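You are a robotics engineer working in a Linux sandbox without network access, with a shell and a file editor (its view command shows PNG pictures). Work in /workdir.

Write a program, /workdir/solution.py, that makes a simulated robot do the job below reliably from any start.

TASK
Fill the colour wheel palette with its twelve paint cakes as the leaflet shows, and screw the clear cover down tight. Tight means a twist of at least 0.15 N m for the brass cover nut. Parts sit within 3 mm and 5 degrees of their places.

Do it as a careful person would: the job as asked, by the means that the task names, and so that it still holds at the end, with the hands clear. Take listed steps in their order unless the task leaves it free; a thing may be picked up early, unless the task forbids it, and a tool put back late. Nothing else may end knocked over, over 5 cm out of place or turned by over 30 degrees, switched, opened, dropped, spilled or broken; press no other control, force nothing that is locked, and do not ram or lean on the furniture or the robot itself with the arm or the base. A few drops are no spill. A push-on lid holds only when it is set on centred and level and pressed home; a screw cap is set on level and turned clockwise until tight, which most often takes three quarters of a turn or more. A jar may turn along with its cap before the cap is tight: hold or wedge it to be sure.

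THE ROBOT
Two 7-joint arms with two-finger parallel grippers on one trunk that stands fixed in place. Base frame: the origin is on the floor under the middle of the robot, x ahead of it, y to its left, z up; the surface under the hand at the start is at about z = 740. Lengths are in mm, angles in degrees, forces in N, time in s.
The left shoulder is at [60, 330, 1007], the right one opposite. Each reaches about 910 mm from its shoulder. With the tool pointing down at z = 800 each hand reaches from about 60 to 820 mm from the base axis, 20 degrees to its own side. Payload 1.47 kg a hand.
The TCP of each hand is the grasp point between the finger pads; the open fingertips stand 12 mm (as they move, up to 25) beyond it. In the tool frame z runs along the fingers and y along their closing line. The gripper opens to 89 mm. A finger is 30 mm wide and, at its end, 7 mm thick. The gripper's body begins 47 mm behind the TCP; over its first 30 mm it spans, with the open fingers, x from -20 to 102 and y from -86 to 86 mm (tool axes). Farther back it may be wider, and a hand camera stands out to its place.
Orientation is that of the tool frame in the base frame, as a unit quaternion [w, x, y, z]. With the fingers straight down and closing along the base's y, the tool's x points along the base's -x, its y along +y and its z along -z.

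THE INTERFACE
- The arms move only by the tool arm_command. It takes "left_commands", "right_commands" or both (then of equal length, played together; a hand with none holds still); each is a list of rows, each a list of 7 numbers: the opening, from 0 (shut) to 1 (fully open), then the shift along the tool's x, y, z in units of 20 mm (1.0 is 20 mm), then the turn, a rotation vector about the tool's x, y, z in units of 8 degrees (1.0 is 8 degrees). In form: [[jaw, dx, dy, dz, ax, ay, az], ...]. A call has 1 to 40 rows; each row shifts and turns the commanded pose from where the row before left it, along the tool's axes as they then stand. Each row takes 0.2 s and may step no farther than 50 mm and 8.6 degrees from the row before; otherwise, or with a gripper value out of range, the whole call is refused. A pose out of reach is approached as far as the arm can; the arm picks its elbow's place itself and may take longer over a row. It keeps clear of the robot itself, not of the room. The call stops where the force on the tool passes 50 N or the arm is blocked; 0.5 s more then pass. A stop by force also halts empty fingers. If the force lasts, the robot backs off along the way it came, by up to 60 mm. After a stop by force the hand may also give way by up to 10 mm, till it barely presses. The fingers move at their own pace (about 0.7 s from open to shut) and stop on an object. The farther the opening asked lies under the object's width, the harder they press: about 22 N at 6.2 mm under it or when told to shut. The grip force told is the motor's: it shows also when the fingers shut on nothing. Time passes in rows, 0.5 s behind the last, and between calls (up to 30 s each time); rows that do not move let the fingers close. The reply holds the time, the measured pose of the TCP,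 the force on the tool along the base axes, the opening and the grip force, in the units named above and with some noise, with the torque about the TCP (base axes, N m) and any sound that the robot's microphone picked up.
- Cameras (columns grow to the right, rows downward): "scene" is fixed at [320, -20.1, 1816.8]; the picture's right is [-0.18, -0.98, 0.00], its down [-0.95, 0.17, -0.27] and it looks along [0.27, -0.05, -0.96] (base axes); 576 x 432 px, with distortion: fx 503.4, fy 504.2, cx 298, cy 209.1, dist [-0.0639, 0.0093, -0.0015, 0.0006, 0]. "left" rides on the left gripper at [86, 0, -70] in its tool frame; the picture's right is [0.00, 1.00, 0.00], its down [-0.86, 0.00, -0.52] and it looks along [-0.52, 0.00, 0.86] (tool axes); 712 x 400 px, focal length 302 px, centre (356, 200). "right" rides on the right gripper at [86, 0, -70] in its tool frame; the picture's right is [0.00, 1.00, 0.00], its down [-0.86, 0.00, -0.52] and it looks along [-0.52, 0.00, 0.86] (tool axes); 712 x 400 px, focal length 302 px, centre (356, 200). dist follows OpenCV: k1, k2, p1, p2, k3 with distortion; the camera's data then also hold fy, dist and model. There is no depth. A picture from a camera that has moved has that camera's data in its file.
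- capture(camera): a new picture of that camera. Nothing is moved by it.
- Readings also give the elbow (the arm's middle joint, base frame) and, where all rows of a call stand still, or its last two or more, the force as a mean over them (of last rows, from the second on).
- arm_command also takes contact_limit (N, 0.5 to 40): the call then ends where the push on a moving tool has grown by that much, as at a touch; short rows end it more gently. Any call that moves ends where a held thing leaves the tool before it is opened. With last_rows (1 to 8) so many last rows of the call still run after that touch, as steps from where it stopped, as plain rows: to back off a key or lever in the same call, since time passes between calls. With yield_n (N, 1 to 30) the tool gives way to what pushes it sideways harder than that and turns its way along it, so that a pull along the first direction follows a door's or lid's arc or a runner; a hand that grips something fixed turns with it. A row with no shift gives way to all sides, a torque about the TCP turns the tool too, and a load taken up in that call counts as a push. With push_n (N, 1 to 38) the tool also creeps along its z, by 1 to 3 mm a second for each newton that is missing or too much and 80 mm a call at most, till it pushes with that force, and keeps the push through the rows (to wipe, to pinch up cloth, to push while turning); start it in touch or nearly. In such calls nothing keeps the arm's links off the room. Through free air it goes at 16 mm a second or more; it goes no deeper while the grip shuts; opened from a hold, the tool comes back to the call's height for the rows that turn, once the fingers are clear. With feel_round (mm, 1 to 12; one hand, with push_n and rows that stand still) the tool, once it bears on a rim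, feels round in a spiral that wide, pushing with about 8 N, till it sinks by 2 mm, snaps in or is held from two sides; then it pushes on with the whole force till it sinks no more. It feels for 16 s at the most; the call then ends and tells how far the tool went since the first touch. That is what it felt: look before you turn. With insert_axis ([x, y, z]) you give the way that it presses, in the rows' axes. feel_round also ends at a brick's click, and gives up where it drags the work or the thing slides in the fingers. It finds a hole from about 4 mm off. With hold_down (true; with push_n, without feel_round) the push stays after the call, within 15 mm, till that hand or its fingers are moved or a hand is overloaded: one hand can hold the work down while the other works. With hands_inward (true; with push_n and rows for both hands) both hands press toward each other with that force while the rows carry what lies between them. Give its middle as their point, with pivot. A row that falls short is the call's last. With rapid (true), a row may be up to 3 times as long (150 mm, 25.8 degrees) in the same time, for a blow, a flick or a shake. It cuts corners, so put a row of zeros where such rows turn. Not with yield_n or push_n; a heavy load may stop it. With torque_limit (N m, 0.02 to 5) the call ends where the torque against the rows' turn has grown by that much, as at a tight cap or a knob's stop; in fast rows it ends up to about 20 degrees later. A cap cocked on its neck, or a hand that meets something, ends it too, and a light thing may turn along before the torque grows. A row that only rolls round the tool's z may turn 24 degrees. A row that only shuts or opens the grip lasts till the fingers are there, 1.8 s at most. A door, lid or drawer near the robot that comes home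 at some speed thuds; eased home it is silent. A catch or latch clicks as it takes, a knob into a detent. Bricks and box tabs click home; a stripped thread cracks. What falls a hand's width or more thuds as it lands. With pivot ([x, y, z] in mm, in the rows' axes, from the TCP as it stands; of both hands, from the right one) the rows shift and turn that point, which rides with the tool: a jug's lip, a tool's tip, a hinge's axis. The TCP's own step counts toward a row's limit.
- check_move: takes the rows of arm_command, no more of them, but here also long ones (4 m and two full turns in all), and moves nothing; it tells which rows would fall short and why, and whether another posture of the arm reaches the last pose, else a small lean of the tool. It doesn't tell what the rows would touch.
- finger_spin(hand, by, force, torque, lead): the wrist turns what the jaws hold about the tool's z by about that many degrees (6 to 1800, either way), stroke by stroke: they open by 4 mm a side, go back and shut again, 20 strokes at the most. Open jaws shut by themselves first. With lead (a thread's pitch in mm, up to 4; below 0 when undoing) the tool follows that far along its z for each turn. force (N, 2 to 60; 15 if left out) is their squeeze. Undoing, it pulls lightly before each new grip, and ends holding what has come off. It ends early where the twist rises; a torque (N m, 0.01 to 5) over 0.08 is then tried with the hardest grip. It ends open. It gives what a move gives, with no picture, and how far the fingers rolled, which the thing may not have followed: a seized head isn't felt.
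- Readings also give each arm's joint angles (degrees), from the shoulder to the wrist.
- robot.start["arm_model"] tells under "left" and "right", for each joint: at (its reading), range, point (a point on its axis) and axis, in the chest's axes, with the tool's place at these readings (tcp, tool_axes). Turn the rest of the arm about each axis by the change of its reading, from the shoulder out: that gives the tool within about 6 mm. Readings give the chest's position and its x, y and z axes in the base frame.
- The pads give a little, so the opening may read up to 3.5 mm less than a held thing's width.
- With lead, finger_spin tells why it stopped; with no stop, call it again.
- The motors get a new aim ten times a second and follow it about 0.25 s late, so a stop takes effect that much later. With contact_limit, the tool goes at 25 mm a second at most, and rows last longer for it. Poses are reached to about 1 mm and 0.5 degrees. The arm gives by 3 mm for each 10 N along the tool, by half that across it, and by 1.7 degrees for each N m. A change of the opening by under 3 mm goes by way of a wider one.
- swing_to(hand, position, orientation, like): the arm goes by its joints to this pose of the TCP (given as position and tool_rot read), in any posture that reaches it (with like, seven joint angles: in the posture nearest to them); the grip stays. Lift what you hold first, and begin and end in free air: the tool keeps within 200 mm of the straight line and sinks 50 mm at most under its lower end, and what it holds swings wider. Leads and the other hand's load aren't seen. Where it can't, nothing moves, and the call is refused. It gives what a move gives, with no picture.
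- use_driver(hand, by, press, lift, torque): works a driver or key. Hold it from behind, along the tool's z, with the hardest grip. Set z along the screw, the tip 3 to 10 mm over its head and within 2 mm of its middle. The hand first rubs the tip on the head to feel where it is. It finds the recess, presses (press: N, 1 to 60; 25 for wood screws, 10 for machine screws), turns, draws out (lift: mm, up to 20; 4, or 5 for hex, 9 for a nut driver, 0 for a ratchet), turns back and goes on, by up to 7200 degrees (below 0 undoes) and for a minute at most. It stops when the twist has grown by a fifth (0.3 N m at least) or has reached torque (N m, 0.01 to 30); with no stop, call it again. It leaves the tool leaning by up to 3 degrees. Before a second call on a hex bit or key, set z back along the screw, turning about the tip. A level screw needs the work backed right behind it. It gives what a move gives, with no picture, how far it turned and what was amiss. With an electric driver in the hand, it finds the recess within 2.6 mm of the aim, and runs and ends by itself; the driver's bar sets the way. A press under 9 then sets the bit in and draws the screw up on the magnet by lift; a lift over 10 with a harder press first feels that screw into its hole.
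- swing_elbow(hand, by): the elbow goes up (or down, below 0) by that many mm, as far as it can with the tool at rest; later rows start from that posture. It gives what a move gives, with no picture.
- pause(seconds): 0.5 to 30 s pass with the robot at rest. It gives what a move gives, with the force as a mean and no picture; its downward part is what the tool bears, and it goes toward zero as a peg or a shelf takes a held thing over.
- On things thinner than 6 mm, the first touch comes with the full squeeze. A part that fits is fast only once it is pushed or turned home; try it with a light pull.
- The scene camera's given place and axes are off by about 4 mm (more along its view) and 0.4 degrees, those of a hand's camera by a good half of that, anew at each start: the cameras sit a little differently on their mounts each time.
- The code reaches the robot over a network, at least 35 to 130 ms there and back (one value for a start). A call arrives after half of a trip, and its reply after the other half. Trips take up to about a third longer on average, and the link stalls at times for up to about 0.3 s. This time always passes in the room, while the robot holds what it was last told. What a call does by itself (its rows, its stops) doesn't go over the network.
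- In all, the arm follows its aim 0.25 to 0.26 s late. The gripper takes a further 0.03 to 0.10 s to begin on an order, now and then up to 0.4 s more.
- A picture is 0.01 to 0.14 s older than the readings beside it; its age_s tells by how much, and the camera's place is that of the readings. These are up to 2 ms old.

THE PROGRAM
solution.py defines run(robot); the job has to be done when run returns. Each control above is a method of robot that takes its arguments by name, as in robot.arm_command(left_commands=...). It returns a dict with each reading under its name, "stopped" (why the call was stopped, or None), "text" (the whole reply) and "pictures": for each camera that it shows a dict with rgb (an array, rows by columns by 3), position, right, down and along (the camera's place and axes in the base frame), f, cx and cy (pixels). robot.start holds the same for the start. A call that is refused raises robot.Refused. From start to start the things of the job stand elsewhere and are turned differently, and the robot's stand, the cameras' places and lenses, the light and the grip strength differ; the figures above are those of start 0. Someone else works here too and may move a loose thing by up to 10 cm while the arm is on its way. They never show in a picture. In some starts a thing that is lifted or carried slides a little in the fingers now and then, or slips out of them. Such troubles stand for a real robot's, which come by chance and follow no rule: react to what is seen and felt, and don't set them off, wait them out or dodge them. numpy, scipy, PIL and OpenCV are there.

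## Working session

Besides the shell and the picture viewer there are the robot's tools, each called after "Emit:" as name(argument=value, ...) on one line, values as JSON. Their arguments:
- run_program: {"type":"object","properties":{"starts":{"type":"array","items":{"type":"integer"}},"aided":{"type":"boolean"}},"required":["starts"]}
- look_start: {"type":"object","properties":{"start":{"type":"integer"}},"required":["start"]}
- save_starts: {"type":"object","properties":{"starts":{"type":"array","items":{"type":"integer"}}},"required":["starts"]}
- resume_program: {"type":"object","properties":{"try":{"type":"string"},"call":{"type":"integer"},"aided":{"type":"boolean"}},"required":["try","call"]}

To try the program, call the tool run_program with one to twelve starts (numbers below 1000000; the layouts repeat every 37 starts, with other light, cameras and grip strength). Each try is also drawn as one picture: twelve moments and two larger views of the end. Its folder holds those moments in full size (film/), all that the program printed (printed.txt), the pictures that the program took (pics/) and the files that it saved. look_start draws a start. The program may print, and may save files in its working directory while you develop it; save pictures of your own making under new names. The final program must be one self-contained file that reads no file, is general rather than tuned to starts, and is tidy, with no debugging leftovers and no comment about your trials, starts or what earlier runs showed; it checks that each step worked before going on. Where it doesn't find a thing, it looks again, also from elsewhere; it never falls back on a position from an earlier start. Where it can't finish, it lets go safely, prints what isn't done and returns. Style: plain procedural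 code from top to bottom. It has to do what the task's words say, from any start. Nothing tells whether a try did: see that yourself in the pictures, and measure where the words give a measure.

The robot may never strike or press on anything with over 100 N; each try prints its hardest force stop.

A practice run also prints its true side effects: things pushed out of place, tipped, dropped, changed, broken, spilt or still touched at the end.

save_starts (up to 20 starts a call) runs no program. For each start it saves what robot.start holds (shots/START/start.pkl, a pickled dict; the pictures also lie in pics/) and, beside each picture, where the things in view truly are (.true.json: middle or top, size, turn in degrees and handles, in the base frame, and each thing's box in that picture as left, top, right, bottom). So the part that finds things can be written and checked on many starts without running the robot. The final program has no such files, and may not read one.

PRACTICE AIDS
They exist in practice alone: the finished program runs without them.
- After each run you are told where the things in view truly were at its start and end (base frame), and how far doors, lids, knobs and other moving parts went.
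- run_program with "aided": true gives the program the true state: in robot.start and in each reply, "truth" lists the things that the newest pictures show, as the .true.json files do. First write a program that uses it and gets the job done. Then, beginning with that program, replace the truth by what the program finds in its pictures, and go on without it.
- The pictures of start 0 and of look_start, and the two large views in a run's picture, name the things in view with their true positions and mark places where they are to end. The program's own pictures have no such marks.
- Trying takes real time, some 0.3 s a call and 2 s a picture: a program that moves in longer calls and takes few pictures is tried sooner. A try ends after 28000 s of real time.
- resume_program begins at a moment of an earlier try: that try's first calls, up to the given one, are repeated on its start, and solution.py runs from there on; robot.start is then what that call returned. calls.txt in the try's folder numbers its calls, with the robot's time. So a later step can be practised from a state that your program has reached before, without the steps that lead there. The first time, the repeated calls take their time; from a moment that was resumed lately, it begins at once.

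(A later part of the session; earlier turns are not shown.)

```bash
cd /workdir && sed -n 1,420p solution.py
```

```text
"""Fill the colour wheel palette as the leaflet shows and screw its cover down.

The hand cameras find everything by fitting the known shapes to edges. The right hand fills
the wells and fits cover and nut. Cakes that are out of its reach, lean or lie on their side
are first stood upright on a free spot. Lengths are in mm, angles in degrees.
"""
from types import SimpleNamespace as Record

import cv2
import numpy as np
from scipy import ndimage, optimize
from scipy.spatial.transform import Rotation

# The leaflet's order, clockwise from the yellow dot; steps 2 to 5 take three cakes each.
CAKES = ["yellow", "orange", "red", "pink", "purple", "blue",
         "teal", "green", "brown", "black", "grey", "white"]
DOTS = {0: "yellow", 2: "red", 5: "blue"}
# Linear colours as a share of the grey table's.
ALBEDO = {"yellow": (2.2, 1.4, 0.09), "orange": (2.1, 0.45, 0.07), "red": (1.6, 0.1, 0.1),
          "pink": (2.2, 0.37, 0.9), "purple": (0.52, 0.18, 1.05), "blue": (0.13, 0.25, 1.2),
          "teal": (0.08, 0.77, 0.7), "green": (0.25, 1.05, 0.12), "brown": (0.56, 0.22, 0.09),
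          "black": (0.1, 0.1, 0.09), "grey": (0.75, 0.75, 0.75), "white": (2.2, 2.15, 2.0),
          "nut": (1.0, 0.65, 0.08)}
WOOD, ENAMEL = (0.71, 0.45, 0.24), (2.0, 2.0, 1.8)

# The round parts: radius, half height, and the height of a narrower foot.
CAKE, NUT, KNOB = (13.0, 10.0, 0.0), (14.0, 7.0, 4.0), (17.0, 9.5, 3.0)
CAKE_IN_WELL = (13.0, 10.0, 7.3)
ROUNDING = {CAKE: (0.6, 2.1), CAKE_IN_WELL: (0.6, 0.0), NUT: (1.0, 1.0), KNOB: (0.6, 0.0)}
COVER_RADIUS, COVER_PLATE, NUT_HOLE, NUT_BOSS = 96.0, 3.0, 4.0, 6.6
# The palette; heights count from the top of its disc.
DISC_RADIUS, DISC_THICK = 98.7, 8.4
WELL_CIRCLE, WELL_INNER, WELL_OUTER, WELL_HEIGHT = 75.0, 13.45, 16.65, 7.9
DOT_CIRCLE, DOT_RADIUS = 46.8, 7.0
HUB_RADIUS, HUB_HEIGHT, STUD_HEIGHT = 15.8, 22.3, 53.6
# Heights of a part's middle: where it meets its rim or the stud, to where it slides, where it ends.
HEIGHTS = {"cake": (17.9, 10.6, 10.6), "cover": (63.1, 31.8, 31.8), "nut": (60.6, 54.5, 48.4)}
THREAD_LEAD, TWIST = 1.0, 0.22
# What the pictures have to bear out: the share of a seated part's outline, the signs of a cake's top.
SITS, SURE_OF_TOP = 0.47, 0.1
# The work place. The leaflet leans back from just behind the board; the wall is left of its middle.
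TABLE, BOARD_TOP, BOARD_HALF = 740.0, 749.0, np.array([160.0, 340.0])
LEAFLET_GAP, LEAFLET_LEAN, LEAFLET_HALF = 12.0, 0.58, 210.0
AREA, WALL = (235.0, 930.0, -680.0, 560.0), 655.0

# The robot.
SHOULDER = {"left": np.array([60.0, 330.0, 1007.0]), "right": np.array([60.0, -330.0, 1007.0])}
PARK = {"left": np.array([330.0, 310.0, 1000.0]), "right": np.array([330.0, -400.0, 1000.0])}
OTHER = {"left": "right", "right": "left"}
ARM_LINKS, ELBOW_BULK, WRIST_OFFSET, WRIST_LENGTH, REACH = (297.6, 351.2), 110.0, 76.0, 247.0, 632.0
FULL_GAP, TIP, SEATING_LEAN = 89.0, 25.0, 18.0
LOW, HIGH, SWING, HOVER = 826.0, 860.0, 910.0, 36.0
SURVEY = [("left", 406, 255, 15), ("left", 562, 220, 31), ("left", 682, 220, 31), ("right", 405, -330, 15),
          ("right", 622, -330, 31), ("right", 682, -50, 31), ("right", 562, -50, 31), ("right", 406, -50, 15)]
CAMERA_PLACE = np.array([86.0, 0.0, -70.0])
CAMERA_AXES = np.array([[0, 1, 0], [-0.8551, 0, -0.5186], [-0.5186, 0, 0.8551]]).T
TONES = np.array([[0.33, 0.7, -0.4], [0.34, -0.7, -0.4], [0.33, 0.0, 0.8]], np.float32)
UP = np.array([0.0, 0.0, 1.0])
FLIP = np.diag([1.0, -1.0, -1.0])


class GiveUp(Exception):
    """The job can't be carried on."""


# ---------------------------------------------------------------- geometry

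def unit(v):
    return v / np.maximum(np.linalg.norm(v, axis=-1, keepdims=True), 1e-9)


def length(v):
    return np.linalg.norm(v, axis=-1)


def turn(vector):
    return Rotation.from_rotvec(vector, degrees=True).as_matrix()


def level(angle):
    """The level unit vector with this compass angle."""
    a = np.radians(angle)
    return np.stack([np.cos(a), np.sin(a), 0 * a], axis=-1)


def compass(v):
    return np.degrees(np.arctan2(v[1], v[0]))


def angle_between(a, b):
    return np.degrees(np.arccos(np.clip(a @ b, -1, 1)))


def frame_about(axis, towards):
    """Axes with z along axis and x as near to towards as can be."""
    y = np.cross(axis, towards)
    y = unit(y if length(y) > 1e-6 else np.cross(axis, [0.6, 0.8, 0.0]))
    return np.column_stack([np.cross(y, axis), y, axis])


def tool(heading, tilt=0.0):
    """Fingers down, the camera's side towards heading and raised by tilt."""
    return turn(heading * UP) @ turn([0, -tilt, 0]) @ FLIP


def turn_between(a, b):
    """The rotation vector that takes orientation a to b."""
    return Rotation.from_matrix(b @ a.T).as_rotvec(degrees=True)


def aligning(a, b):
    """The least turn that takes direction a to b."""
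    return turn(angle_between(a, b) * unit(np.cross(a, b)))


def posture(hand, place, rot):
    """Joint angles of the arm's plain posture, elbow up, for a tool pose; and how far it stretches."""
    z, side = rot[:, 2], 1 if hand == "left" else -1
    flange = place - WRIST_LENGTH * z - SHOULDER[hand]
    forearm = unit(flange) - 0.5 * UP
    for _ in range(8):
        out = unit(forearm - (forearm @ z) * z)
        wrist = flange - WRIST_OFFSET * out
        span, slope, bearing = length(wrist), angle_between(unit(wrist), UP), compass(wrist)
        upper, lower = (np.degrees(np.arccos(np.clip((a * a + span * span - b * b) / (2 * a * span), -1, 1)))
                        for a, b in (ARM_LINKS, ARM_LINKS[::-1]))
        shoulder, pitch = slope - upper - 10.2, slope + lower + 12.8
        forearm = np.sin(np.radians(pitch)) * level(bearing) + np.cos(np.radians(pitch)) * UP
    across = level(bearing + 90)
    twist = np.degrees(np.arctan2(z @ across, z @ np.cross(across, forearm)))
    roll = np.degrees(np.arctan2(rot[:, 1] @ out, rot[:, 0] @ out))
    return np.array([-side * bearing, shoulder, 0, pitch - shoulder, -side * twist,
                     angle_between(forearm, z), side * roll]), span


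def strain(w, hand, place, rot):
    """A cost that grows as a tool pose nears the limits of the arm; infinite beyond them or the wall."""
    joints, span = posture(hand, place, rot)
    twist, bend, roll = np.abs(joints[4:])
    elbow_out = -ARM_LINKS[0] * np.prod(np.sin(np.radians(joints[:2] + [0.0, 10.2])))
    at_wall = SHOULDER[hand][1] + elbow_out + ELBOW_BULK > w.board.centre[1] + WALL
    if span > REACH or joints[3] > 168 or twist > 105 or bend < 10 or roll > 163 or at_wall:
        return np.inf
    return (0.12 * max(0.0, roll - 110) + 0.1 * max(0.0, span - 605) + 0.3 * max(0.0, joints[3] - 150)
            + 0.6 * max(0.0, 28 - bend) + 0.1 * max(0.0, twist - 50))


# ---------------------------------------------------------------- moving

def measured(w, hand):
    q = w.reply[hand + "_tool_rot"]
    rot = Rotation.from_quat([q[1], q[2], q[3], q[0]]).as_matrix()
    return np.array(w.reply[hand + "_position"], float), rot


def gap(w, hand):
    return w.reply[hand + "_finger_gap"]


def holding(w, hand):
    return w.jaw[hand] == 0 and gap(w, hand) > 12


def send(w, hand, rows, **options):
    """Play rows. True if they all ran; if not, the aim is set to where the tool is."""
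    for i in range(0, len(rows), 40):
        w.reply = w.robot.arm_command(**{hand + "_commands": rows[i:i + 40]}, **options)
        if w.reply["stopped"]:
            w.aim[hand] = measured(w, hand)
            return False
    return True


def follow(w, hand, poses, step=40.0, **options):
    """Move straight from pose to pose, step mm a row. True if the tool got to the last one."""
    (place, rot), rows = w.aim[hand], []
    for goal, goal_rot in poses:
        way, swing = goal - place, turn_between(rot, goal_rot)
        count = int(np.ceil(max(length(way) / step, length(swing) / 7.5) - 1e-3))
        for _ in range(count):
            rows.append([w.jaw[hand], *(way @ rot / count / 20).tolist(), *(swing @ rot / count / 8).tolist()])
            place, rot = place + way / count, turn(swing / count) @ rot
    if not send(w, hand, rows, **options):
        return False
    reached = measured(w, hand)
    arrived = length(reached[0] - place) < 8.0 and length(turn_between(reached[1], rot)) < 2.5
    w.aim[hand] = (place, rot) if arrived else reached
    return arrived


def shift(w, hand, by, step=20.0, **options):
    place, rot = w.aim[hand]
    return follow(w, hand, [(place + by, rot)], step, **options)


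def home_in(w, hand, goal, rot, within, **options):
    """Move until the measured tool stands at a pose, in spite of the arm's play. False if it is stopped."""
    for share in (1.0, 0.7, 0.7, 0.7, 0.7, 0.7):
        (place, now), (aim, aim_rot) = measured(w, hand), w.aim[hand]
        error, twist = goal - place, turn_between(now, rot)
        if length((error @ rot)[:2]) < within and abs(error @ rot[:, 2]) < 1.2 and length(twist) < 0.8:
            break
        if not follow(w, hand, [(aim + share * error, turn(share * twist) @ aim_rot)], 10.0, **options):
            return False
    return True


def set_gap(w, hand, opening):
    w.jaw[hand] = opening / FULL_GAP
    send(w, hand, [[w.jaw[hand], 0, 0, 0, 0, 0, 0]] * 2)


def raised(place, height):
    return np.array([place[0], place[1], max(place[2], height)])


def easy_place(w, hand, place):
    """The nearest place where the hand, pointing down, can roll freely and clear of leaflet and wall."""
    away = (place - SHOULDER[hand])[:2]
    least = 330.0 + (0.2 * abs(away[1]) if hand == "left" else 0.0)
    x, y = SHOULDER[hand][:2] + unit(away) * np.clip(length(away), least, 670.0)
    return np.array([min(x, w.leaflet[0] - 55.0), y, place[2]])


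def pointing_down(hand, place, roll):
    """The pose with the fingers straight down and the last joint at this angle."""
    return place, tool(compass(place - SHOULDER[hand]) + (roll if hand == "left" else -roll))


def swing(w, hand, place, rot):
    """Go by the joints to a pose in free air, into the plain posture."""
    x, y, z, s = Rotation.from_matrix(rot).as_quat().tolist()
    try:
        w.reply = w.robot.swing_to(hand=hand, position=place.tolist(), orientation=[s, x, y, z],
                                   like=posture(hand, place, rot)[0].tolist())
    except w.robot.Refused:
        return
    w.aim[hand] = measured(w, hand)


def travel(w, hand, goal, rot, height=HIGH, second_try=False):
    """Take the hand up, across and down to a pose; the other hand makes way. True if it got there.
    Rows let the elbow drift aside, so far rolls and moves towards the wall on the left are swings."""
    other = OTHER[hand]
    if goal is not PARK[hand] and length(w.aim[other][0] - PARK[other]) > 30:
        travel(w, other, PARK[other], tool(0))
    laden, (start, start_rot) = holding(w, hand), w.aim[hand]
    step = 22.0 if laden else 45.0
    plain, roll = posture(hand, start, start_rot)[0], posture(hand, goal, rot)[0][6]
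    drift = np.abs(w.reply[hand + "_joint angles"] - plain)[[2, 4]].max()
    outwards = hand == "left" and goal[1] > start[1] + 60
    by_joints = second_try or outwards or drift > (55 if laden else 25) or (abs(roll - plain[6]) > 45 and not laden)
    if height < HIGH and any(length((start + t * (goal - start) - w.palette.centre)[:2]) < 60
                             for t in np.linspace(0, 1, 40)):
        height = HIGH
    ends = [easy_place(w, hand, raised(p, SWING if by_joints else height)) for p in (start, goal)]
    poses = [(raised(start, height), start_rot)]
    if by_joints:
        follow(w, hand, poses + [pointing_down(hand, ends[0], plain[6])], step)
        if holding(w, hand) == laden:
            swing(w, hand, *pointing_down(hand, ends[1], roll))
        if length(w.aim[hand][0] - ends[1]) > 10 or holding(w, hand) != laden:
            return False
        poses = []
    elif length(turn_between(start_rot, rot)) > 20 or abs(roll - plain[6]) > 90:
        poses += [pointing_down(hand, ends[0] + t * (ends[1] - ends[0]), plain[6] + t * (roll - plain[6]))
                  for t in np.linspace(0, 1, 2 + int(abs(roll - plain[6]) // 100))]
    if follow(w, hand, poses + [(raised(goal, height), rot), (goal, rot)], step):
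        return True
    return not second_try and holding(w, hand) == laden and travel(w, hand, goal, rot, height, True)


# ---------------------------------------------------------------- pictures

def look(w, hand):
    """A picture from the hand at rest, with the pose it was taken from."""
    w.reply = w.robot.pause(seconds=0.5)
    picture = w.robot.capture(camera=hand)["pictures"][hand]
    return make_view(w, hand, picture, measured(w, hand)[0], gap(w, hand))


def make_view(w, hand, picture, place, opening):
    axes = np.column_stack([picture["right"], picture["down"], picture["along"]])
    rot = Rotation.from_matrix(axes @ CAMERA_AXES.T).as_matrix()
    rgb = np.asarray(picture["rgb"], np.float32)
    view = Record(hand=hand, place=place, rot=rot, rgb=rgb, light=(rgb / 255) ** 2.2, f=picture["f"],
                  middle=np.array([picture["cx"], picture["cy"]]) - 0.5, edges=None)
    mount_camera(view, w.mount[hand])
    view.free = np.ones(rgb.shape[:2], np.uint8)
    tip = np.interp(opening, [0, 26, 53, 70, 89], [24.5, 25, 22.5, 18.5, 12])
    for side in (-1, 1):
        finger = [[x, side * (opening / 2 + y), tip + z] for x in (-16, 16)
                  for y, z in ((-1, -1), (8, -1), (-1, -70), (13, -30), (32, -70))]
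        hide(view, place + np.array(finger) @ rot.T)
    view.free = cv2.erode(view.free, np.ones((7, 7), np.uint8), borderValue=0)
    return view


def hide(view, points):
    """Mark the part of a view that lies behind these points as out of sight."""
    corners = np.clip(project(view, points), -3000, 3000).round().astype(np.int32)
    view.free = cv2.fillConvexPoly(view.free.copy(), cv2.convexHull(corners), 0)


def halved(view):
    """The same view at half the size, for searching near things."""
    small = Record(**vars(view))
    small.rgb = cv2.resize(view.rgb, None, fx=0.5, fy=0.5, interpolation=cv2.INTER_AREA)
    small.light = (small.rgb / 255) ** 2.2
    small.free = view.free[::2, ::2] & view.free[1::2, 1::2]
    small.f, small.middle, small.edges = view.f / 2, view.middle / 2 - 0.25, None
    return small


def mount_camera(view, mount):
    """Place the camera; mount is its shift and turn from where it should sit on the hand."""
    axes = view.rot @ CAMERA_AXES
    view.eye = view.place + view.rot @ CAMERA_PLACE + axes @ mount[:3]
    view.axes = axes @ turn(mount[3:])


def project(view, points):
    q = (points - view.eye) @ view.axes
    return view.middle + view.f * q[..., :2] / np.maximum(q[..., 2:], 1.0)


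def sample(image, pixels, how=cv2.INTER_LINEAR):
    grid = np.asarray(pixels, np.float32).reshape(-1, pixels.shape[-2], 2)
    values = cv2.remap(image, np.clip(grid, -50, 2000), None, how)
    return values.reshape(pixels.shape[:-1] + image.shape[2:])


def in_sight(view, pixels):
    return sample(view.free, pixels, cv2.INTER_NEAREST) > 0


def on_plane(view, pixel, height):
    ray = view.axes @ np.append((pixel - view.middle) / view.f, 1.0)
    return view.eye + ray * (height - view.eye[2]) / ray[2]


def look_from(w, hand, place, rot):
    """Look from a tool pose, or from the nearest one that is easy to reach."""
    if not holding(w, hand):
        w.jaw[hand] = 1.0
    travel(w, hand, easy_place(w, hand, np.array(place, float)), rot)
    return look(w, hand)


# ---------------------------------------------------------------- fitting shapes to edges
# An outline has a row for each of its points: the point, the step along the edge, and which
# side is brighter (1 the outer, -1 the inner, 0 either). A pose has a centre and a rot.

def pose(centre, rot):
    return Record(centre=np.array(centre, float), rot=rot)


def circle(centre, radius, count, brighter=0):
    out = level(np.arange(count) * 360.0 / count)
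    along = np.cross(UP, out) * radius * 2 * np.pi / count
    return np.column_stack([centre + radius * out, along, np.full(count, brighter)])


def line(start, end, count):
    t = (np.arange(count)[:, None] + 0.5) / count
    return np.column_stack([start + t * (end - start), 0 * t + (end - start) / count, 0 * t])


def rim(eye, radius, height, facing, rounding, count):
    """What an eye sees of a rounded circular edge that faces up (1) or down (-1)."""
    rows = circle(height * UP, radius, count)
    out, ray = rows[:, :3] * [1, 1, 0] / radius, eye - rows[:, :3]
    towards = (out * ray).sum(1)
    normal = unit(np.abs(np.column_stack([ray[:, 2], towards])))
    rows[:, :3] -= rounding * ((1 - normal[:, :1]) * out + (1 - normal[:, 1:]) * facing * UP)
    return rows[(towards > 0) | (facing * ray[:, 2] > 0)]


def drum(size):
    """The outline that a round part shows to an eye."""
    radius, half, foot = size
    upper, lower = ROUNDING[size]

    def outline(eye):
        pieces = [rim(eye, radius, half, 1, upper, 28), rim(eye, radius, foot - half, -1, lower, 28)]
        if size == NUT and abs(eye[2]) > half:
            pieces.append(circle(np.sign(eye[2]) * half * UP, NUT_HOLE, 10))
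            if eye[2] < 0:
                pieces += [rim(eye, NUT_BOSS, -half, -1, 0.0, 16), rim(eye, NUT_BOSS, foot - half, 1, 0.0, 16)]
        if length(eye[:2]) > radius:
            for side in (-1, 1):
                out = radius * level(compass(eye) + side * np.degrees(np.arccos(radius / length(eye[:2]))))
                pieces.append(line(out + (foot + lower - half) * UP, out + (half - upper) * UP, 6))
        return np.vstack(pieces)
    return outline


def well_centre(index):
    """Middle of a well's rim in the palette's axes, whose x points at the yellow dot."""
    return WELL_CIRCLE * level(-30.0 * index) + WELL_HEIGHT * UP


def palette_outline(wells, dots=DOTS):
    pieces = [circle(0 * UP, DISC_RADIUS, 96), circle(HUB_HEIGHT * UP, HUB_RADIUS, 20)]
    pieces += [circle(DOT_CIRCLE * level(-30.0 * i), DOT_RADIUS, 16, 1) for i in dots]
    for i in wells:
        pieces += [circle(well_centre(i), WELL_INNER, 20, 1), circle(well_centre(i), WELL_OUTER, 20, -1)]
    return lambda eye: np.vstack(pieces)


def placed(shape, at, view):
    """Points, steps and bright sides of a shape at a pose, as a view sees it."""
    rows = shape((view.eye - at.centre) @ at.rot)
    return at.centre + rows[:, :3] @ at.rot.T, rows[:, 3:6] @ at.rot.T, rows[:, 6]


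def edge_maps(view):
    """For eight directions, how clearly each pixel lies on a sharp edge, from 0 to 255."""
    if view.edges is None:
        tone = cv2.GaussianBlur(np.log(view.rgb + 12) @ TONES, (0, 0), 0.7)
```

```bash
cd /workdir && sed -n 420,810p solution.py
```

```text
        tone = cv2.GaussianBlur(np.log(view.rgb + 12) @ TONES, (0, 0), 0.7)
        dx, dy = (cv2.Sobel(tone, -1, a, 1 - a) / 8 for a in (1, 0))
        xx, xy, yy = (dx * dx).sum(2), (dx * dy).sum(2), (dy * dy).sum(2)
        across = [np.sqrt(np.abs(c * c * xx + 2 * c * s * xy + s * s * yy))
                  for c, s, _ in level(22.5 * np.arange(8)).tolist()]
        maps = []
        for k in range(8):
            near, far = ([np.roll(across[k], np.round(r * side * level(22.5 * k)[1::-1]).astype(int), (0, 1))
                          for side in (-1, 1)] for r in (1.1, 3.0))
            sharp = np.maximum(across[k] - 0.7 * across[k - 4] - 0.7 * np.minimum(*far) - 0.003, 0)
            crest = (255 * sharp / (sharp + 0.015) * (across[k] >= np.maximum(*near))).astype(np.uint8)
            wide = cv2.dilate(crest, np.ones((3, 3)))
            maps.append(crest // 5 + wide // 2 + (cv2.dilate(wide, np.ones((3, 3))) * 0.3).astype(np.uint8))
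        view.edges = np.array(maps)
    return view.edges


def evidence(view, shape, at, shifts):
    """For each shift of a pose: the length of outline that the picture bears out, and that in sight."""
    points, steps, _ = placed(shape, at, view)
    q = ((points - view.eye) @ view.axes + (shifts @ view.axes)[:, None]).astype(np.float32)
    slant = q[..., :2] / np.maximum(q[..., 2:], 1.0)
    steps = (steps @ view.axes).astype(np.float32)
    dx, dy = steps[:, 0] - slant[..., 0] * steps[:, 2], steps[:, 1] - slant[..., 1] * steps[:, 2]
    direction = (np.arctan2(dx, -dy) * (8 / np.pi) + 8.5).astype(int) % 8
    column, row = (np.clip(view.middle[k] + 0.5 + view.f * slant[..., k], 0, view.free.shape[1 - k] - 1)
                   .astype(int) for k in (0, 1))
    seen = np.hypot(dx, dy) * view.free[row, column]
    return np.array([(edge_maps(view)[direction, row, column] * seen).sum(1) / 255, seen.sum(1)])


def find_edges(view, pixels, normals, brighter, reach):
    """Offset along each normal to the clearest edge nearby, and how strong that edge is."""
    steps = np.arange(-reach - 1.5, reach + 1.6, 0.5)
    lines = pixels[:, None] + normals[:, None] * steps[:, None]
    aside = normals[:, None, ::-1] * [1, -1]
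    profile = sum(sample(view.light, lines + k * aside, cv2.INTER_CUBIC) for k in (-1, 0, 1)) / 3
    profile = profile / (np.abs(profile).mean(1, keepdims=True) + 0.004)
    slope = (profile[:, 4:] - profile[:, :-4]) @ TONES
    strength = length(slope) * (brighter[:, None] * slope[..., 0] >= 0)
    before, here, after = strength[:, :-2], strength[:, 1:-1], strength[:, 2:]
    offsets = steps[3:-3] + 0.25 * (before - after) / np.minimum(before - 2 * here + after, -1e-6)
    peaks = here * ((here > before) & (here > after))
    best = (peaks / (1 + (offsets / reach) ** 2)).argmax(1)
    rows = np.arange(len(pixels))
    return offsets[rows, best], peaks[rows, best]


def edge_equations(view, shape, at, reach):
    """Misfit of the outline in pixels, its weights, and its slopes by the pose and by the mount."""
    points, steps, brighter = placed(shape, at, view)
    pixels = project(view, points)
    along = (project(view, points + 0.1 * steps) - pixels) * 10
    normals = unit(along)[:, ::-1] * [-1, 1]
    misfit, strength = find_edges(view, pixels, normals, brighter, reach)
    misfit = np.clip(misfit, -reach, reach)
    weight = np.minimum(strength / 0.15, 1.0) ** 2
    seen = in_sight(view, pixels[None])[0] * np.minimum(length(along) / 3, 1.0)
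    q = (points - view.eye) @ view.axes
    depth = np.maximum(q[:, 2:], 1.0)
    slope = np.hstack([normals, -(normals * q[:, :2]).sum(1, keepdims=True) / depth]) * view.f / depth
    by_mount = -np.hstack([slope, np.radians(np.cross(q, slope))])
    slope = slope @ view.axes.T
    by_pose = np.hstack([slope, np.radians(np.cross(points - at.centre, slope))])
    return misfit, weight * seen, np.hstack([by_pose, by_mount]), seen


def fit(views, shape, start, spread, reaches, axes=np.eye(3), mount=None):
    """Adjust a pose to the edges; spread is its leeway in mm and degrees along axes. A mount that
    is given is adjusted too. The result's support is the share of the outline in sight that fits."""
    basis = np.kron(np.eye(4), np.eye(3))
    basis[:3, :3] = basis[3:6, 3:6] = axes
    leeway = np.concatenate([spread, [1e-4] * 6 if mount is None else [4.0] * 3 + [0.5] * 3])
    stiffness = np.diag(1 / leeway ** 2)
    at, change = start, np.zeros(12)
    for reach in reaches:
        misfit, weight, slopes, seen = (np.concatenate(part) for part in
                                        zip(*[edge_equations(v, shape, at, reach) for v in views]))
        slopes, step = slopes @ basis, np.zeros(12)
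        for scale in (0.5 * reach, 0.3 * reach, 0.2 * reach):
            trust = slopes.T * weight / (1 + ((misfit - slopes @ step) / scale) ** 2) / scale ** 2 / 4
            step = np.linalg.solve(trust @ slopes + stiffness, trust @ misfit - stiffness @ change)
        change += step
        at = pose(start.centre + axes @ change[:3], turn(axes @ change[3:6]) @ start.rot)
        if mount is not None:
            mount += step[6:]
            for view in views:
                mount_camera(view, mount)
    at.support = weight @ np.exp(-((misfit - slopes @ step) / 0.9) ** 2) / (seen.sum() + 3)
    return at


# ---------------------------------------------------------------- finding things

def grid(x_from, x_to, y_from, y_to, step):
    x, y = np.meshgrid(np.arange(x_from, x_to + 0.01, step), np.arange(y_from, y_to + 0.01, step), indexing="ij")
    return np.stack([x, y, 0 * x], axis=-1)


def around(reach, step):
    return grid(-reach, reach, -reach, reach, step)


def score_map(views, shape, at, shifts, doubt):
    """How well the views bear out a shape at each shift; doubt mm of outline count as missing anyhow."""
    batches = np.array_split(shifts.reshape(-1, 3), shifts.size // 3000 + 1)
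    found, seen = sum(np.hstack([evidence(view, shape, at, batch) for batch in batches]) for view in views)
    return (found / (seen + doubt)).reshape(shifts.shape[:2])


def best_shift(views, shape, at, shifts, doubt):
    scores = score_map(views, shape, at, shifts, doubt)
    best = pose(at.centre + shifts.reshape(-1, 3)[scores.argmax()], at.rot)
    best.score = scores.max()
    return best


def score_of(views, shape, at):
    return score_map(views, shape, at, around(0, 1), 25).item()


def colours_at(view, points):
    """Linear colours at points, and which of them are in sight."""
    pixels = project(view, points)
    return sample(view.light, pixels), in_sight(view, pixels)


def board_outline(eye):
    """The board's upper edges, but for those whose side shows."""
    corners = np.array([[1, 1, 0], [-1, 1, 0], [-1, -1, 0], [1, -1, 0]]) * np.append(BOARD_HALF, 0)
    sides = np.vstack([line(corners[k - 1], corners[k], 80) for k in range(4)])
    return sides[((eye - sides[:, :3]) * unit(np.cross(sides[:, 3:6], UP))).sum(1) < 20]


def find_board(w, views):
    """The board is the wooden oblong on the grey table."""
    cells = grid(250, 950, -700, 550, 5.0) + BOARD_TOP * UP
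    total, count = 0.0, 0.0
    for view in views:
        colour, seen = colours_at(view, cells)
        warmth = np.log((colour[..., 0] + 0.003) / (colour[..., 2] + 0.003))
        total, count = total + np.clip(warmth, -0.3, 1.4) * seen, count + seen
    wood = total / np.maximum(count, 1)
    wood = (wood - np.mean(np.percentile(wood[count > 0], [20, 85]))) * (count > 0)
    inside = ndimage.uniform_filter(wood, (BOARD_HALF * 2 / 5).astype(int), mode="constant")
    start = pose(cells.reshape(-1, 3)[inside.argmax()], np.eye(3))
    board = fit(views, board_outline, start, [20, 20, 0.01, 0.01, 0.01, 3], (14, 10, 6, 3))
    if inside.max() < 0.15 or board.support < 0.1:
        return False
    w.board = board
    return True


def leaflet_corners(height):
    """Corners of the leaflet about the middle of its foot."""
    return np.array([[z * LEAFLET_LEAN, y * LEAFLET_HALF, z] for y, z in ((1, height), (1, 0), (-1, 0), (-1, height))])


def find_leaflet(w, views):
    """The leaflet's foot, somewhere along the board's far edge."""
    corners = leaflet_corners(120.0)
    sides = np.vstack([line(corners[k], corners[k + 1], 30) for k in range(3)])
    start = pose(w.board.centre + [BOARD_HALF[0] + LEAFLET_GAP, 0, TABLE - BOARD_TOP + 4], np.eye(3))
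    cells = grid(-6, 12, -200, 200, 2.0)
    scores = score_map(views, lambda eye: sides, start, cells, 300)
    w.leaflet = start.centre + cells.reshape(-1, 3)[scores.argmax()]


def palette_rest(w, centre):
    """The pose in which the palette rests here: flat, or tipped from the board's edge to the table."""
    inset = board_inset(w, centre)
    if inset > 0 or inset < -DISC_RADIUS:
        return pose([*centre[:2], ground(w, centre) + DISC_THICK], np.eye(3))
    slope = (BOARD_TOP - TABLE) / (DISC_RADIUS - inset)
    tip = turn(np.degrees(slope) * np.cross(UP, off_board(w, centre)))
    return pose([*centre[:2], TABLE + slope * DISC_RADIUS + DISC_THICK], tip)


def find_palette(w, views, area):
    """Rim and hub give the palette's place, the wells and the coloured dots its turn."""
    disc = np.vstack([circle(0 * UP, DISC_RADIUS, 64), circle(HUB_HEIGHT * UP, HUB_RADIUS, 12)])
    cells = grid(*area, 3.0)
    scores = score_map(views, lambda eye: disc, pose((BOARD_TOP + DISC_THICK - 2) * UP, np.eye(3)), cells, 500)
    peaks = np.flatnonzero(scores == ndimage.maximum_filter(scores, 9))
    empty = [i for i, name in enumerate(CAKES) if name not in w.seated]
    rings, found = palette_outline(range(12), ()), []
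    for peak in peaks[np.argsort(-scores.flat[peaks])[:4]]:
        rest = palette_rest(w, cells.reshape(-1, 3)[peak])
        rest = best_shift(views, lambda eye: disc, rest, around(8, 2.0), 500)
        found.append(max((best_shift(views, rings, pose(rest.centre, rest.rot @ turn(a * UP)), around(4, 2.0), 1500)
                          for a in np.arange(0, 30, 1.5)), key=lambda p: p.score))
    best = max(found, key=lambda p: p.score)
    spots = DOT_CIRCLE * level(-30.0 * np.arange(12))[:, None] + circle(0 * UP, 3.5, 6)[:, :3]
    tints = []
    for view in views:
        colour, seen = colours_at(view, best.centre + spots @ best.rot.T)
        if seen.all(1).sum() >= 7:
            tint = np.where(seen.all(1)[:, None], np.log(colour.mean(1) + 0.01), np.nan)
            tint -= np.nanmedian(tint, 0)
            tints.append(np.nan_to_num(tint - tint.mean(1, keepdims=True)))
    if best.score < 0.2 or not tints:
        return None
    tints = np.mean(tints, 0)
    match = np.array([[tints[(k + i) % 12] @ unit(tint_of(ALBEDO[name])) for i, name in DOTS.items()]
                      for k in range(12)])
    k = np.clip(match, -0.5, 0.5).sum(1).argmax()
    if np.sort(match[k])[1] < 0.15:
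        return None
    best.rot = best.rot @ turn(-30.0 * k * UP)
    return fit(views, palette_outline(empty), best, [4, 4, 2, 1.5, 1.5, 3], (4, 3, 2))


def tint_of(colour):
    tint = np.log(np.asarray(colour) + 0.02)
    return tint - tint.mean(-1, keepdims=True)


def cover_outline(eye):
    return np.vstack([drum(KNOB)(eye), circle((COVER_PLATE - KNOB[1]) * UP, COVER_RADIUS, 72)])


def cover_rest(w, places, axis):
    """Where the cover's middle rests over these places with this axis: on the ground, the stud or other parts."""
    props = [w.palette.centre + STUD_HEIGHT * UP]
    props += [at.centre + 10 * UP + 12 * unit(axis * [1, 1, 0]) for name, at in parts(w).items() if name != "cover"]
    away = np.array(props)[:, :2] - places[..., None, :2]
    propped = np.where(length(away) < COVER_RADIUS, np.array(props)[:, 2] + away @ axis[:2] / axis[2], 0.0).max(-1)
    grounded = ground(w, places + COVER_RADIUS * unit(axis * [1, 1, 0])) + COVER_RADIUS * length(axis[:2])
    return places * [1, 1, 0] + (np.maximum(grounded, propped * (axis[2] < 1))[..., None] + KNOB[1]) * UP


def find_cover(w, views, area):
    """The clear cover shows by its green rim and knob. It lies flat, or leans if it fell on something."""
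    cells, middle, found = grid(*area, 3.0), np.array([np.mean(area[:2]), np.mean(area[2:]), BOARD_TOP]), []
    leaning = [turn(tilt * level(a + 90)) @ UP for tilt, step in ((5, 30), (11, 15), (16, 15), (21, 15))
               for a in range(0, 360, step)]
    for axes in ([UP], leaning):
        for axis in axes:
            away = (cells - w.palette.centre)[..., :2]
            likely = (length(away) < 200) & (unit(away) @ unit(axis[:2]) > 0.8) if axis[2] < 0.99 else length(away) > 40
            if likely.any():
                found.append(best_shift(views, cover_outline, pose(middle, frame_about(axis, level(0))),
                                        cover_rest(w, cells[likely][None], axis) - middle, 500))
        spread = [4, 4, 1, 1, 1, 0.01] if len(axes) == 1 else [8, 8, 8, 5, 5, 0.01]
        fits = [fit(views, cover_outline, at, spread, (7, 5, 3, 2)) for at in sorted(found, key=lambda p: -p.score)[:6]]
        best = max(fits, key=lambda at: at.support)
        if best.support > 0.42 and score_map(views, cover_outline, best, around(0, 1), 500).item() > 0.3:
            return best
    return None


def closed_spots(view):
    """Places in a view that edges surround at about a cake's radius, with how fully they do."""
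    edges, ring = edge_maps(view) * view.free, 0.0
    for k in range(16):
        ray = np.zeros((39, 39), np.uint8)
        ends = np.round(19 + np.outer([7, 19], level(22.5 * k)[:2])).astype(int).tolist()
        ring = ring + cv2.dilate(edges[k % 8], cv2.line(ray, ends[0], ends[1], 1)) / (16 * 255)
    ring = cv2.GaussianBlur(ring, (0, 0), 2.5)
    rows, columns = np.nonzero((ring == ndimage.maximum_filter(ring, 21)) & (ring > 0.55))
    return [(ring[r, c], on_plane(view, np.array([c, r]), BOARD_TOP + 10)) for r, c in zip(rows, columns)]


def underside(size, axis):
    """How high the middle of a round part with this axis is above its lowest point."""
    radius, half, foot = size
    return max(half * abs(axis[2]), (half - foot * (axis[2] > 0)) * abs(axis[2]) + radius * length(axis[:2]))


def resting(w, size, centre, axis):
    """The pose of a round part that rests here with this axis."""
    lowest = centre + (8 * unit(axis * [1, 1, 0]) if 0.2 < axis[2] < 0.98 else 0)
    return pose([*centre[:2], floor(w, lowest) + underside(size, axis)], frame_about(axis, level(0)))


def uneven(w, point):
    return on_palette(w, point, 20) and not ("cover" in w.seated and on_palette(w, point, -10))


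def blemish(w, views, size, at):
    """An empty well has a cake's outline but not its smooth face. This is what to take off a score for that."""
    if size != CAKE or "cover" in w.seated or not on_palette(w, at.centre):
        return 0.0
    face, rough = np.vstack([circle(0 * UP, r, 2 * r)[:, :3] for r in (2, 4, 7, 9)]), []
    for view in views:
        towards = unit(view.eye - at.centre) @ at.rot[:, 2]
        pixels = project(view, at.centre + (face + np.sign(towards) * CAKE[1] * UP) @ at.rot.T)[None]
        if abs(towards) > 0.35 and in_sight(view, pixels).all():
            tone = np.log(sample(view.rgb, pixels)[0].mean(1) + 12)
            rough.append(np.std(tone - face @ np.linalg.lstsq(face, tone, rcond=None)[0]))
    return 1.5 * max(0.0, np.mean(rough or [0.1]) - 0.04)


def drum_guesses(w, views, size, near, reach):
    """The best pose of a round part near a place for each way to rest: upright, leaning, lying."""
    shape, shifts, guesses = drum(size), around(reach, 2.0), []
    tilts = {0: [0], 90: range(0, 360, 15), 180: [0]} if size == NUT else {0: [0], 90: range(0, 180, 15)}
    if uneven(w, near):
        tilts.update({22: range(0, 360, 30), 45: range(0, 360, 20), 67: range(0, 360, 15)})
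        shifts = np.vstack([shifts + height * UP for height in (0.0, -3.6, -7.3)])
    elif abs(board_inset(w, near)) < 30:
        tilts.update({tilt: compass(off_board(w, near)) + np.arange(-45, 46, 15) for tilt in (26, 40)})
    for tilt, directions in tilts.items():
        found = []
        for direction in directions:
            axis = turn(tilt * level(direction + 90)) @ UP
            at = best_shift(views, shape, resting(w, size, near, axis), shifts, 25)
            rest = resting(w, size, at.centre, axis)
            if rest.centre[2] != at.centre[2] and not uneven(w, near):
                at = best_shift(views, shape, rest, around(6, 2.0), 25)
            found.append(at)
        guesses.append(max(found, key=lambda at: at.score))
        guesses[-1].score -= 0.025 * (tilt != 0) + blemish(w, views, size, guesses[-1])
    return sorted(guesses, key=lambda at: -at.score)


def refine_drum(w, views, size, guess):
    """Fit a resting part closely to the first view; where its height isn't known, to all of them."""
    rough, leans = uneven(w, guess.centre), 0.2 < guess.rot[2, 2] < 0.99
    spread = [3, 3, 3 if rough else 1 if leans else 0.2] + [8 if leans or rough else 0.01] * 2 + [8]
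    guess = best_shift(views[:1], drum(size), guess, around(3.0, 0.6), 25)
    return fit(views if rough else views[:1], drum(size), guess, spread,
               (4, 3, 2, 1.5) if rough or guess.rot[2, 2] < 0.99 else (2, 1.5))


def top_look(view, at):
    """Above 0 where a cake shows its top, with a groove inside the rim; below 0 for its bevelled bottom."""
    radii, ray = np.arange(9.0, 13.7, 0.2), (at.centre - view.eye) @ at.rot
    spokes = level(compass(ray) + np.arange(-75, 76, 5))[:, None] * radii[:, None]
    back, front = (project(view, at.centre + (CAKE[1] * UP + side * spokes) @ at.rot.T) for side in (1, -1))
    back, front = (np.log(sample(view.rgb, pixels, cv2.INTER_CUBIC).mean(2).clip(0) + 12) for pixels in (back, front))
    groove = (np.minimum(back[:, 5:15], back[:, 14:24]) - back[:, 10:20]).max(1)
    edge = front[:, 13:18].mean(1) - np.median(front[:, :7], 1)
    bevel = np.abs(front[:, 11:15].mean(1) - front[:, 3:8].mean(1))
    return np.median(groove[7:-7]) + np.median(edge[7:-7]) - np.median(bevel)


def albedo_of(w, views, at):
    """The colour of a round part's upper side, as a share of what the table would show there."""
    top = at.centre + 9 * UP + circle(0 * UP, 7.5, 16)[:, :3]
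    beside = at.centre + np.vstack([circle(0 * UP, r, 24)[:, :3] for r in (25, 33)])
    beside[:, 2] = ground(w, beside)
    under = np.where(beside[:, 2:] > TABLE, WOOD, 1.0)
    white = on_palette(w, beside)
    beside[white, 2], under[white] = w.palette.centre[2], ENAMEL
    albedos = []
    for view in views:
        (colour, seen), (light, lit) = colours_at(view, top[None]), colours_at(view, beside[None])
        if seen.sum() > 4 and lit.sum() > 4:
            light = (light[0] + 0.002)[lit[0]] / under[lit[0]]
            level_of = light.mean(1, keepdims=True)
            light = np.median(light / level_of, 0) * np.percentile(level_of, 60)
            albedos.append(np.median(colour[seen], 0) / light)
    return np.median(albedos, 0) if albedos else None


def find_drums(w, views, near, reach, palette_too):
    """All that looks like a cake or the nut within reach of a place, with its colour."""
    views = [Record(**vars(v)) for v in views if edge_maps(v) is not None]
    for view in views:
        hide(view, w.leaflet + leaflet_corners(270.0) * [1, 1.02, 1])
    taken = [seat_of(w, name).centre for name in w.seated if name in CAKES]
    found, tried = [], list(taken)
    for _, spot in sorted((s for view in views for s in closed_spots(view)), key=lambda s: -s[0]):
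        ring = spot + circle(0 * UP, 14.0, 6)[:, :3]
        seeing = [v for v in views if in_sight(v, project(v, ring)[None]).mean() > 0.6]
        seeing = sorted(seeing, key=lambda v: length(v.eye - spot))[:3]
        if (not seeing or length(spot[:2] - near[:2]) > reach
                or not (AREA[0] < spot[0] < AREA[1] and AREA[2] < spot[1] < AREA[3])
                or any(length(spot[:2] - p[:2]) < 10 for p in tried)
                or any(length(spot[:2] - at.centre[:2]) < 24 for at in found if at.score > 0.55)
                or ("cover" in w.things and length(spot[:2] - w.things["cover"].centre[:2]) < 28)
                or (on_palette(w, spot, 8) and not palette_too)):
            continue
        tried.append(spot)
        at = drum_guesses(w, seeing, CAKE, spot, 10)[0]
        at.views = seeing
        found.append(at)
    found = sorted((at for at in found if at.score > 0.25), key=lambda at: -at.score)
    return [at for k, at in enumerate(found)
            if all(length(at.centre - other) > 18 for other in taken + [b.centre for b in found[:k]])]


# ---------------------------------------------------------------- planning

def size_of(name):
    return NUT if name == "nut" else KNOB if name == "cover" else CAKE


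def shape_of(name):
    return cover_outline if name == "cover" else drum(size_of(name))
```

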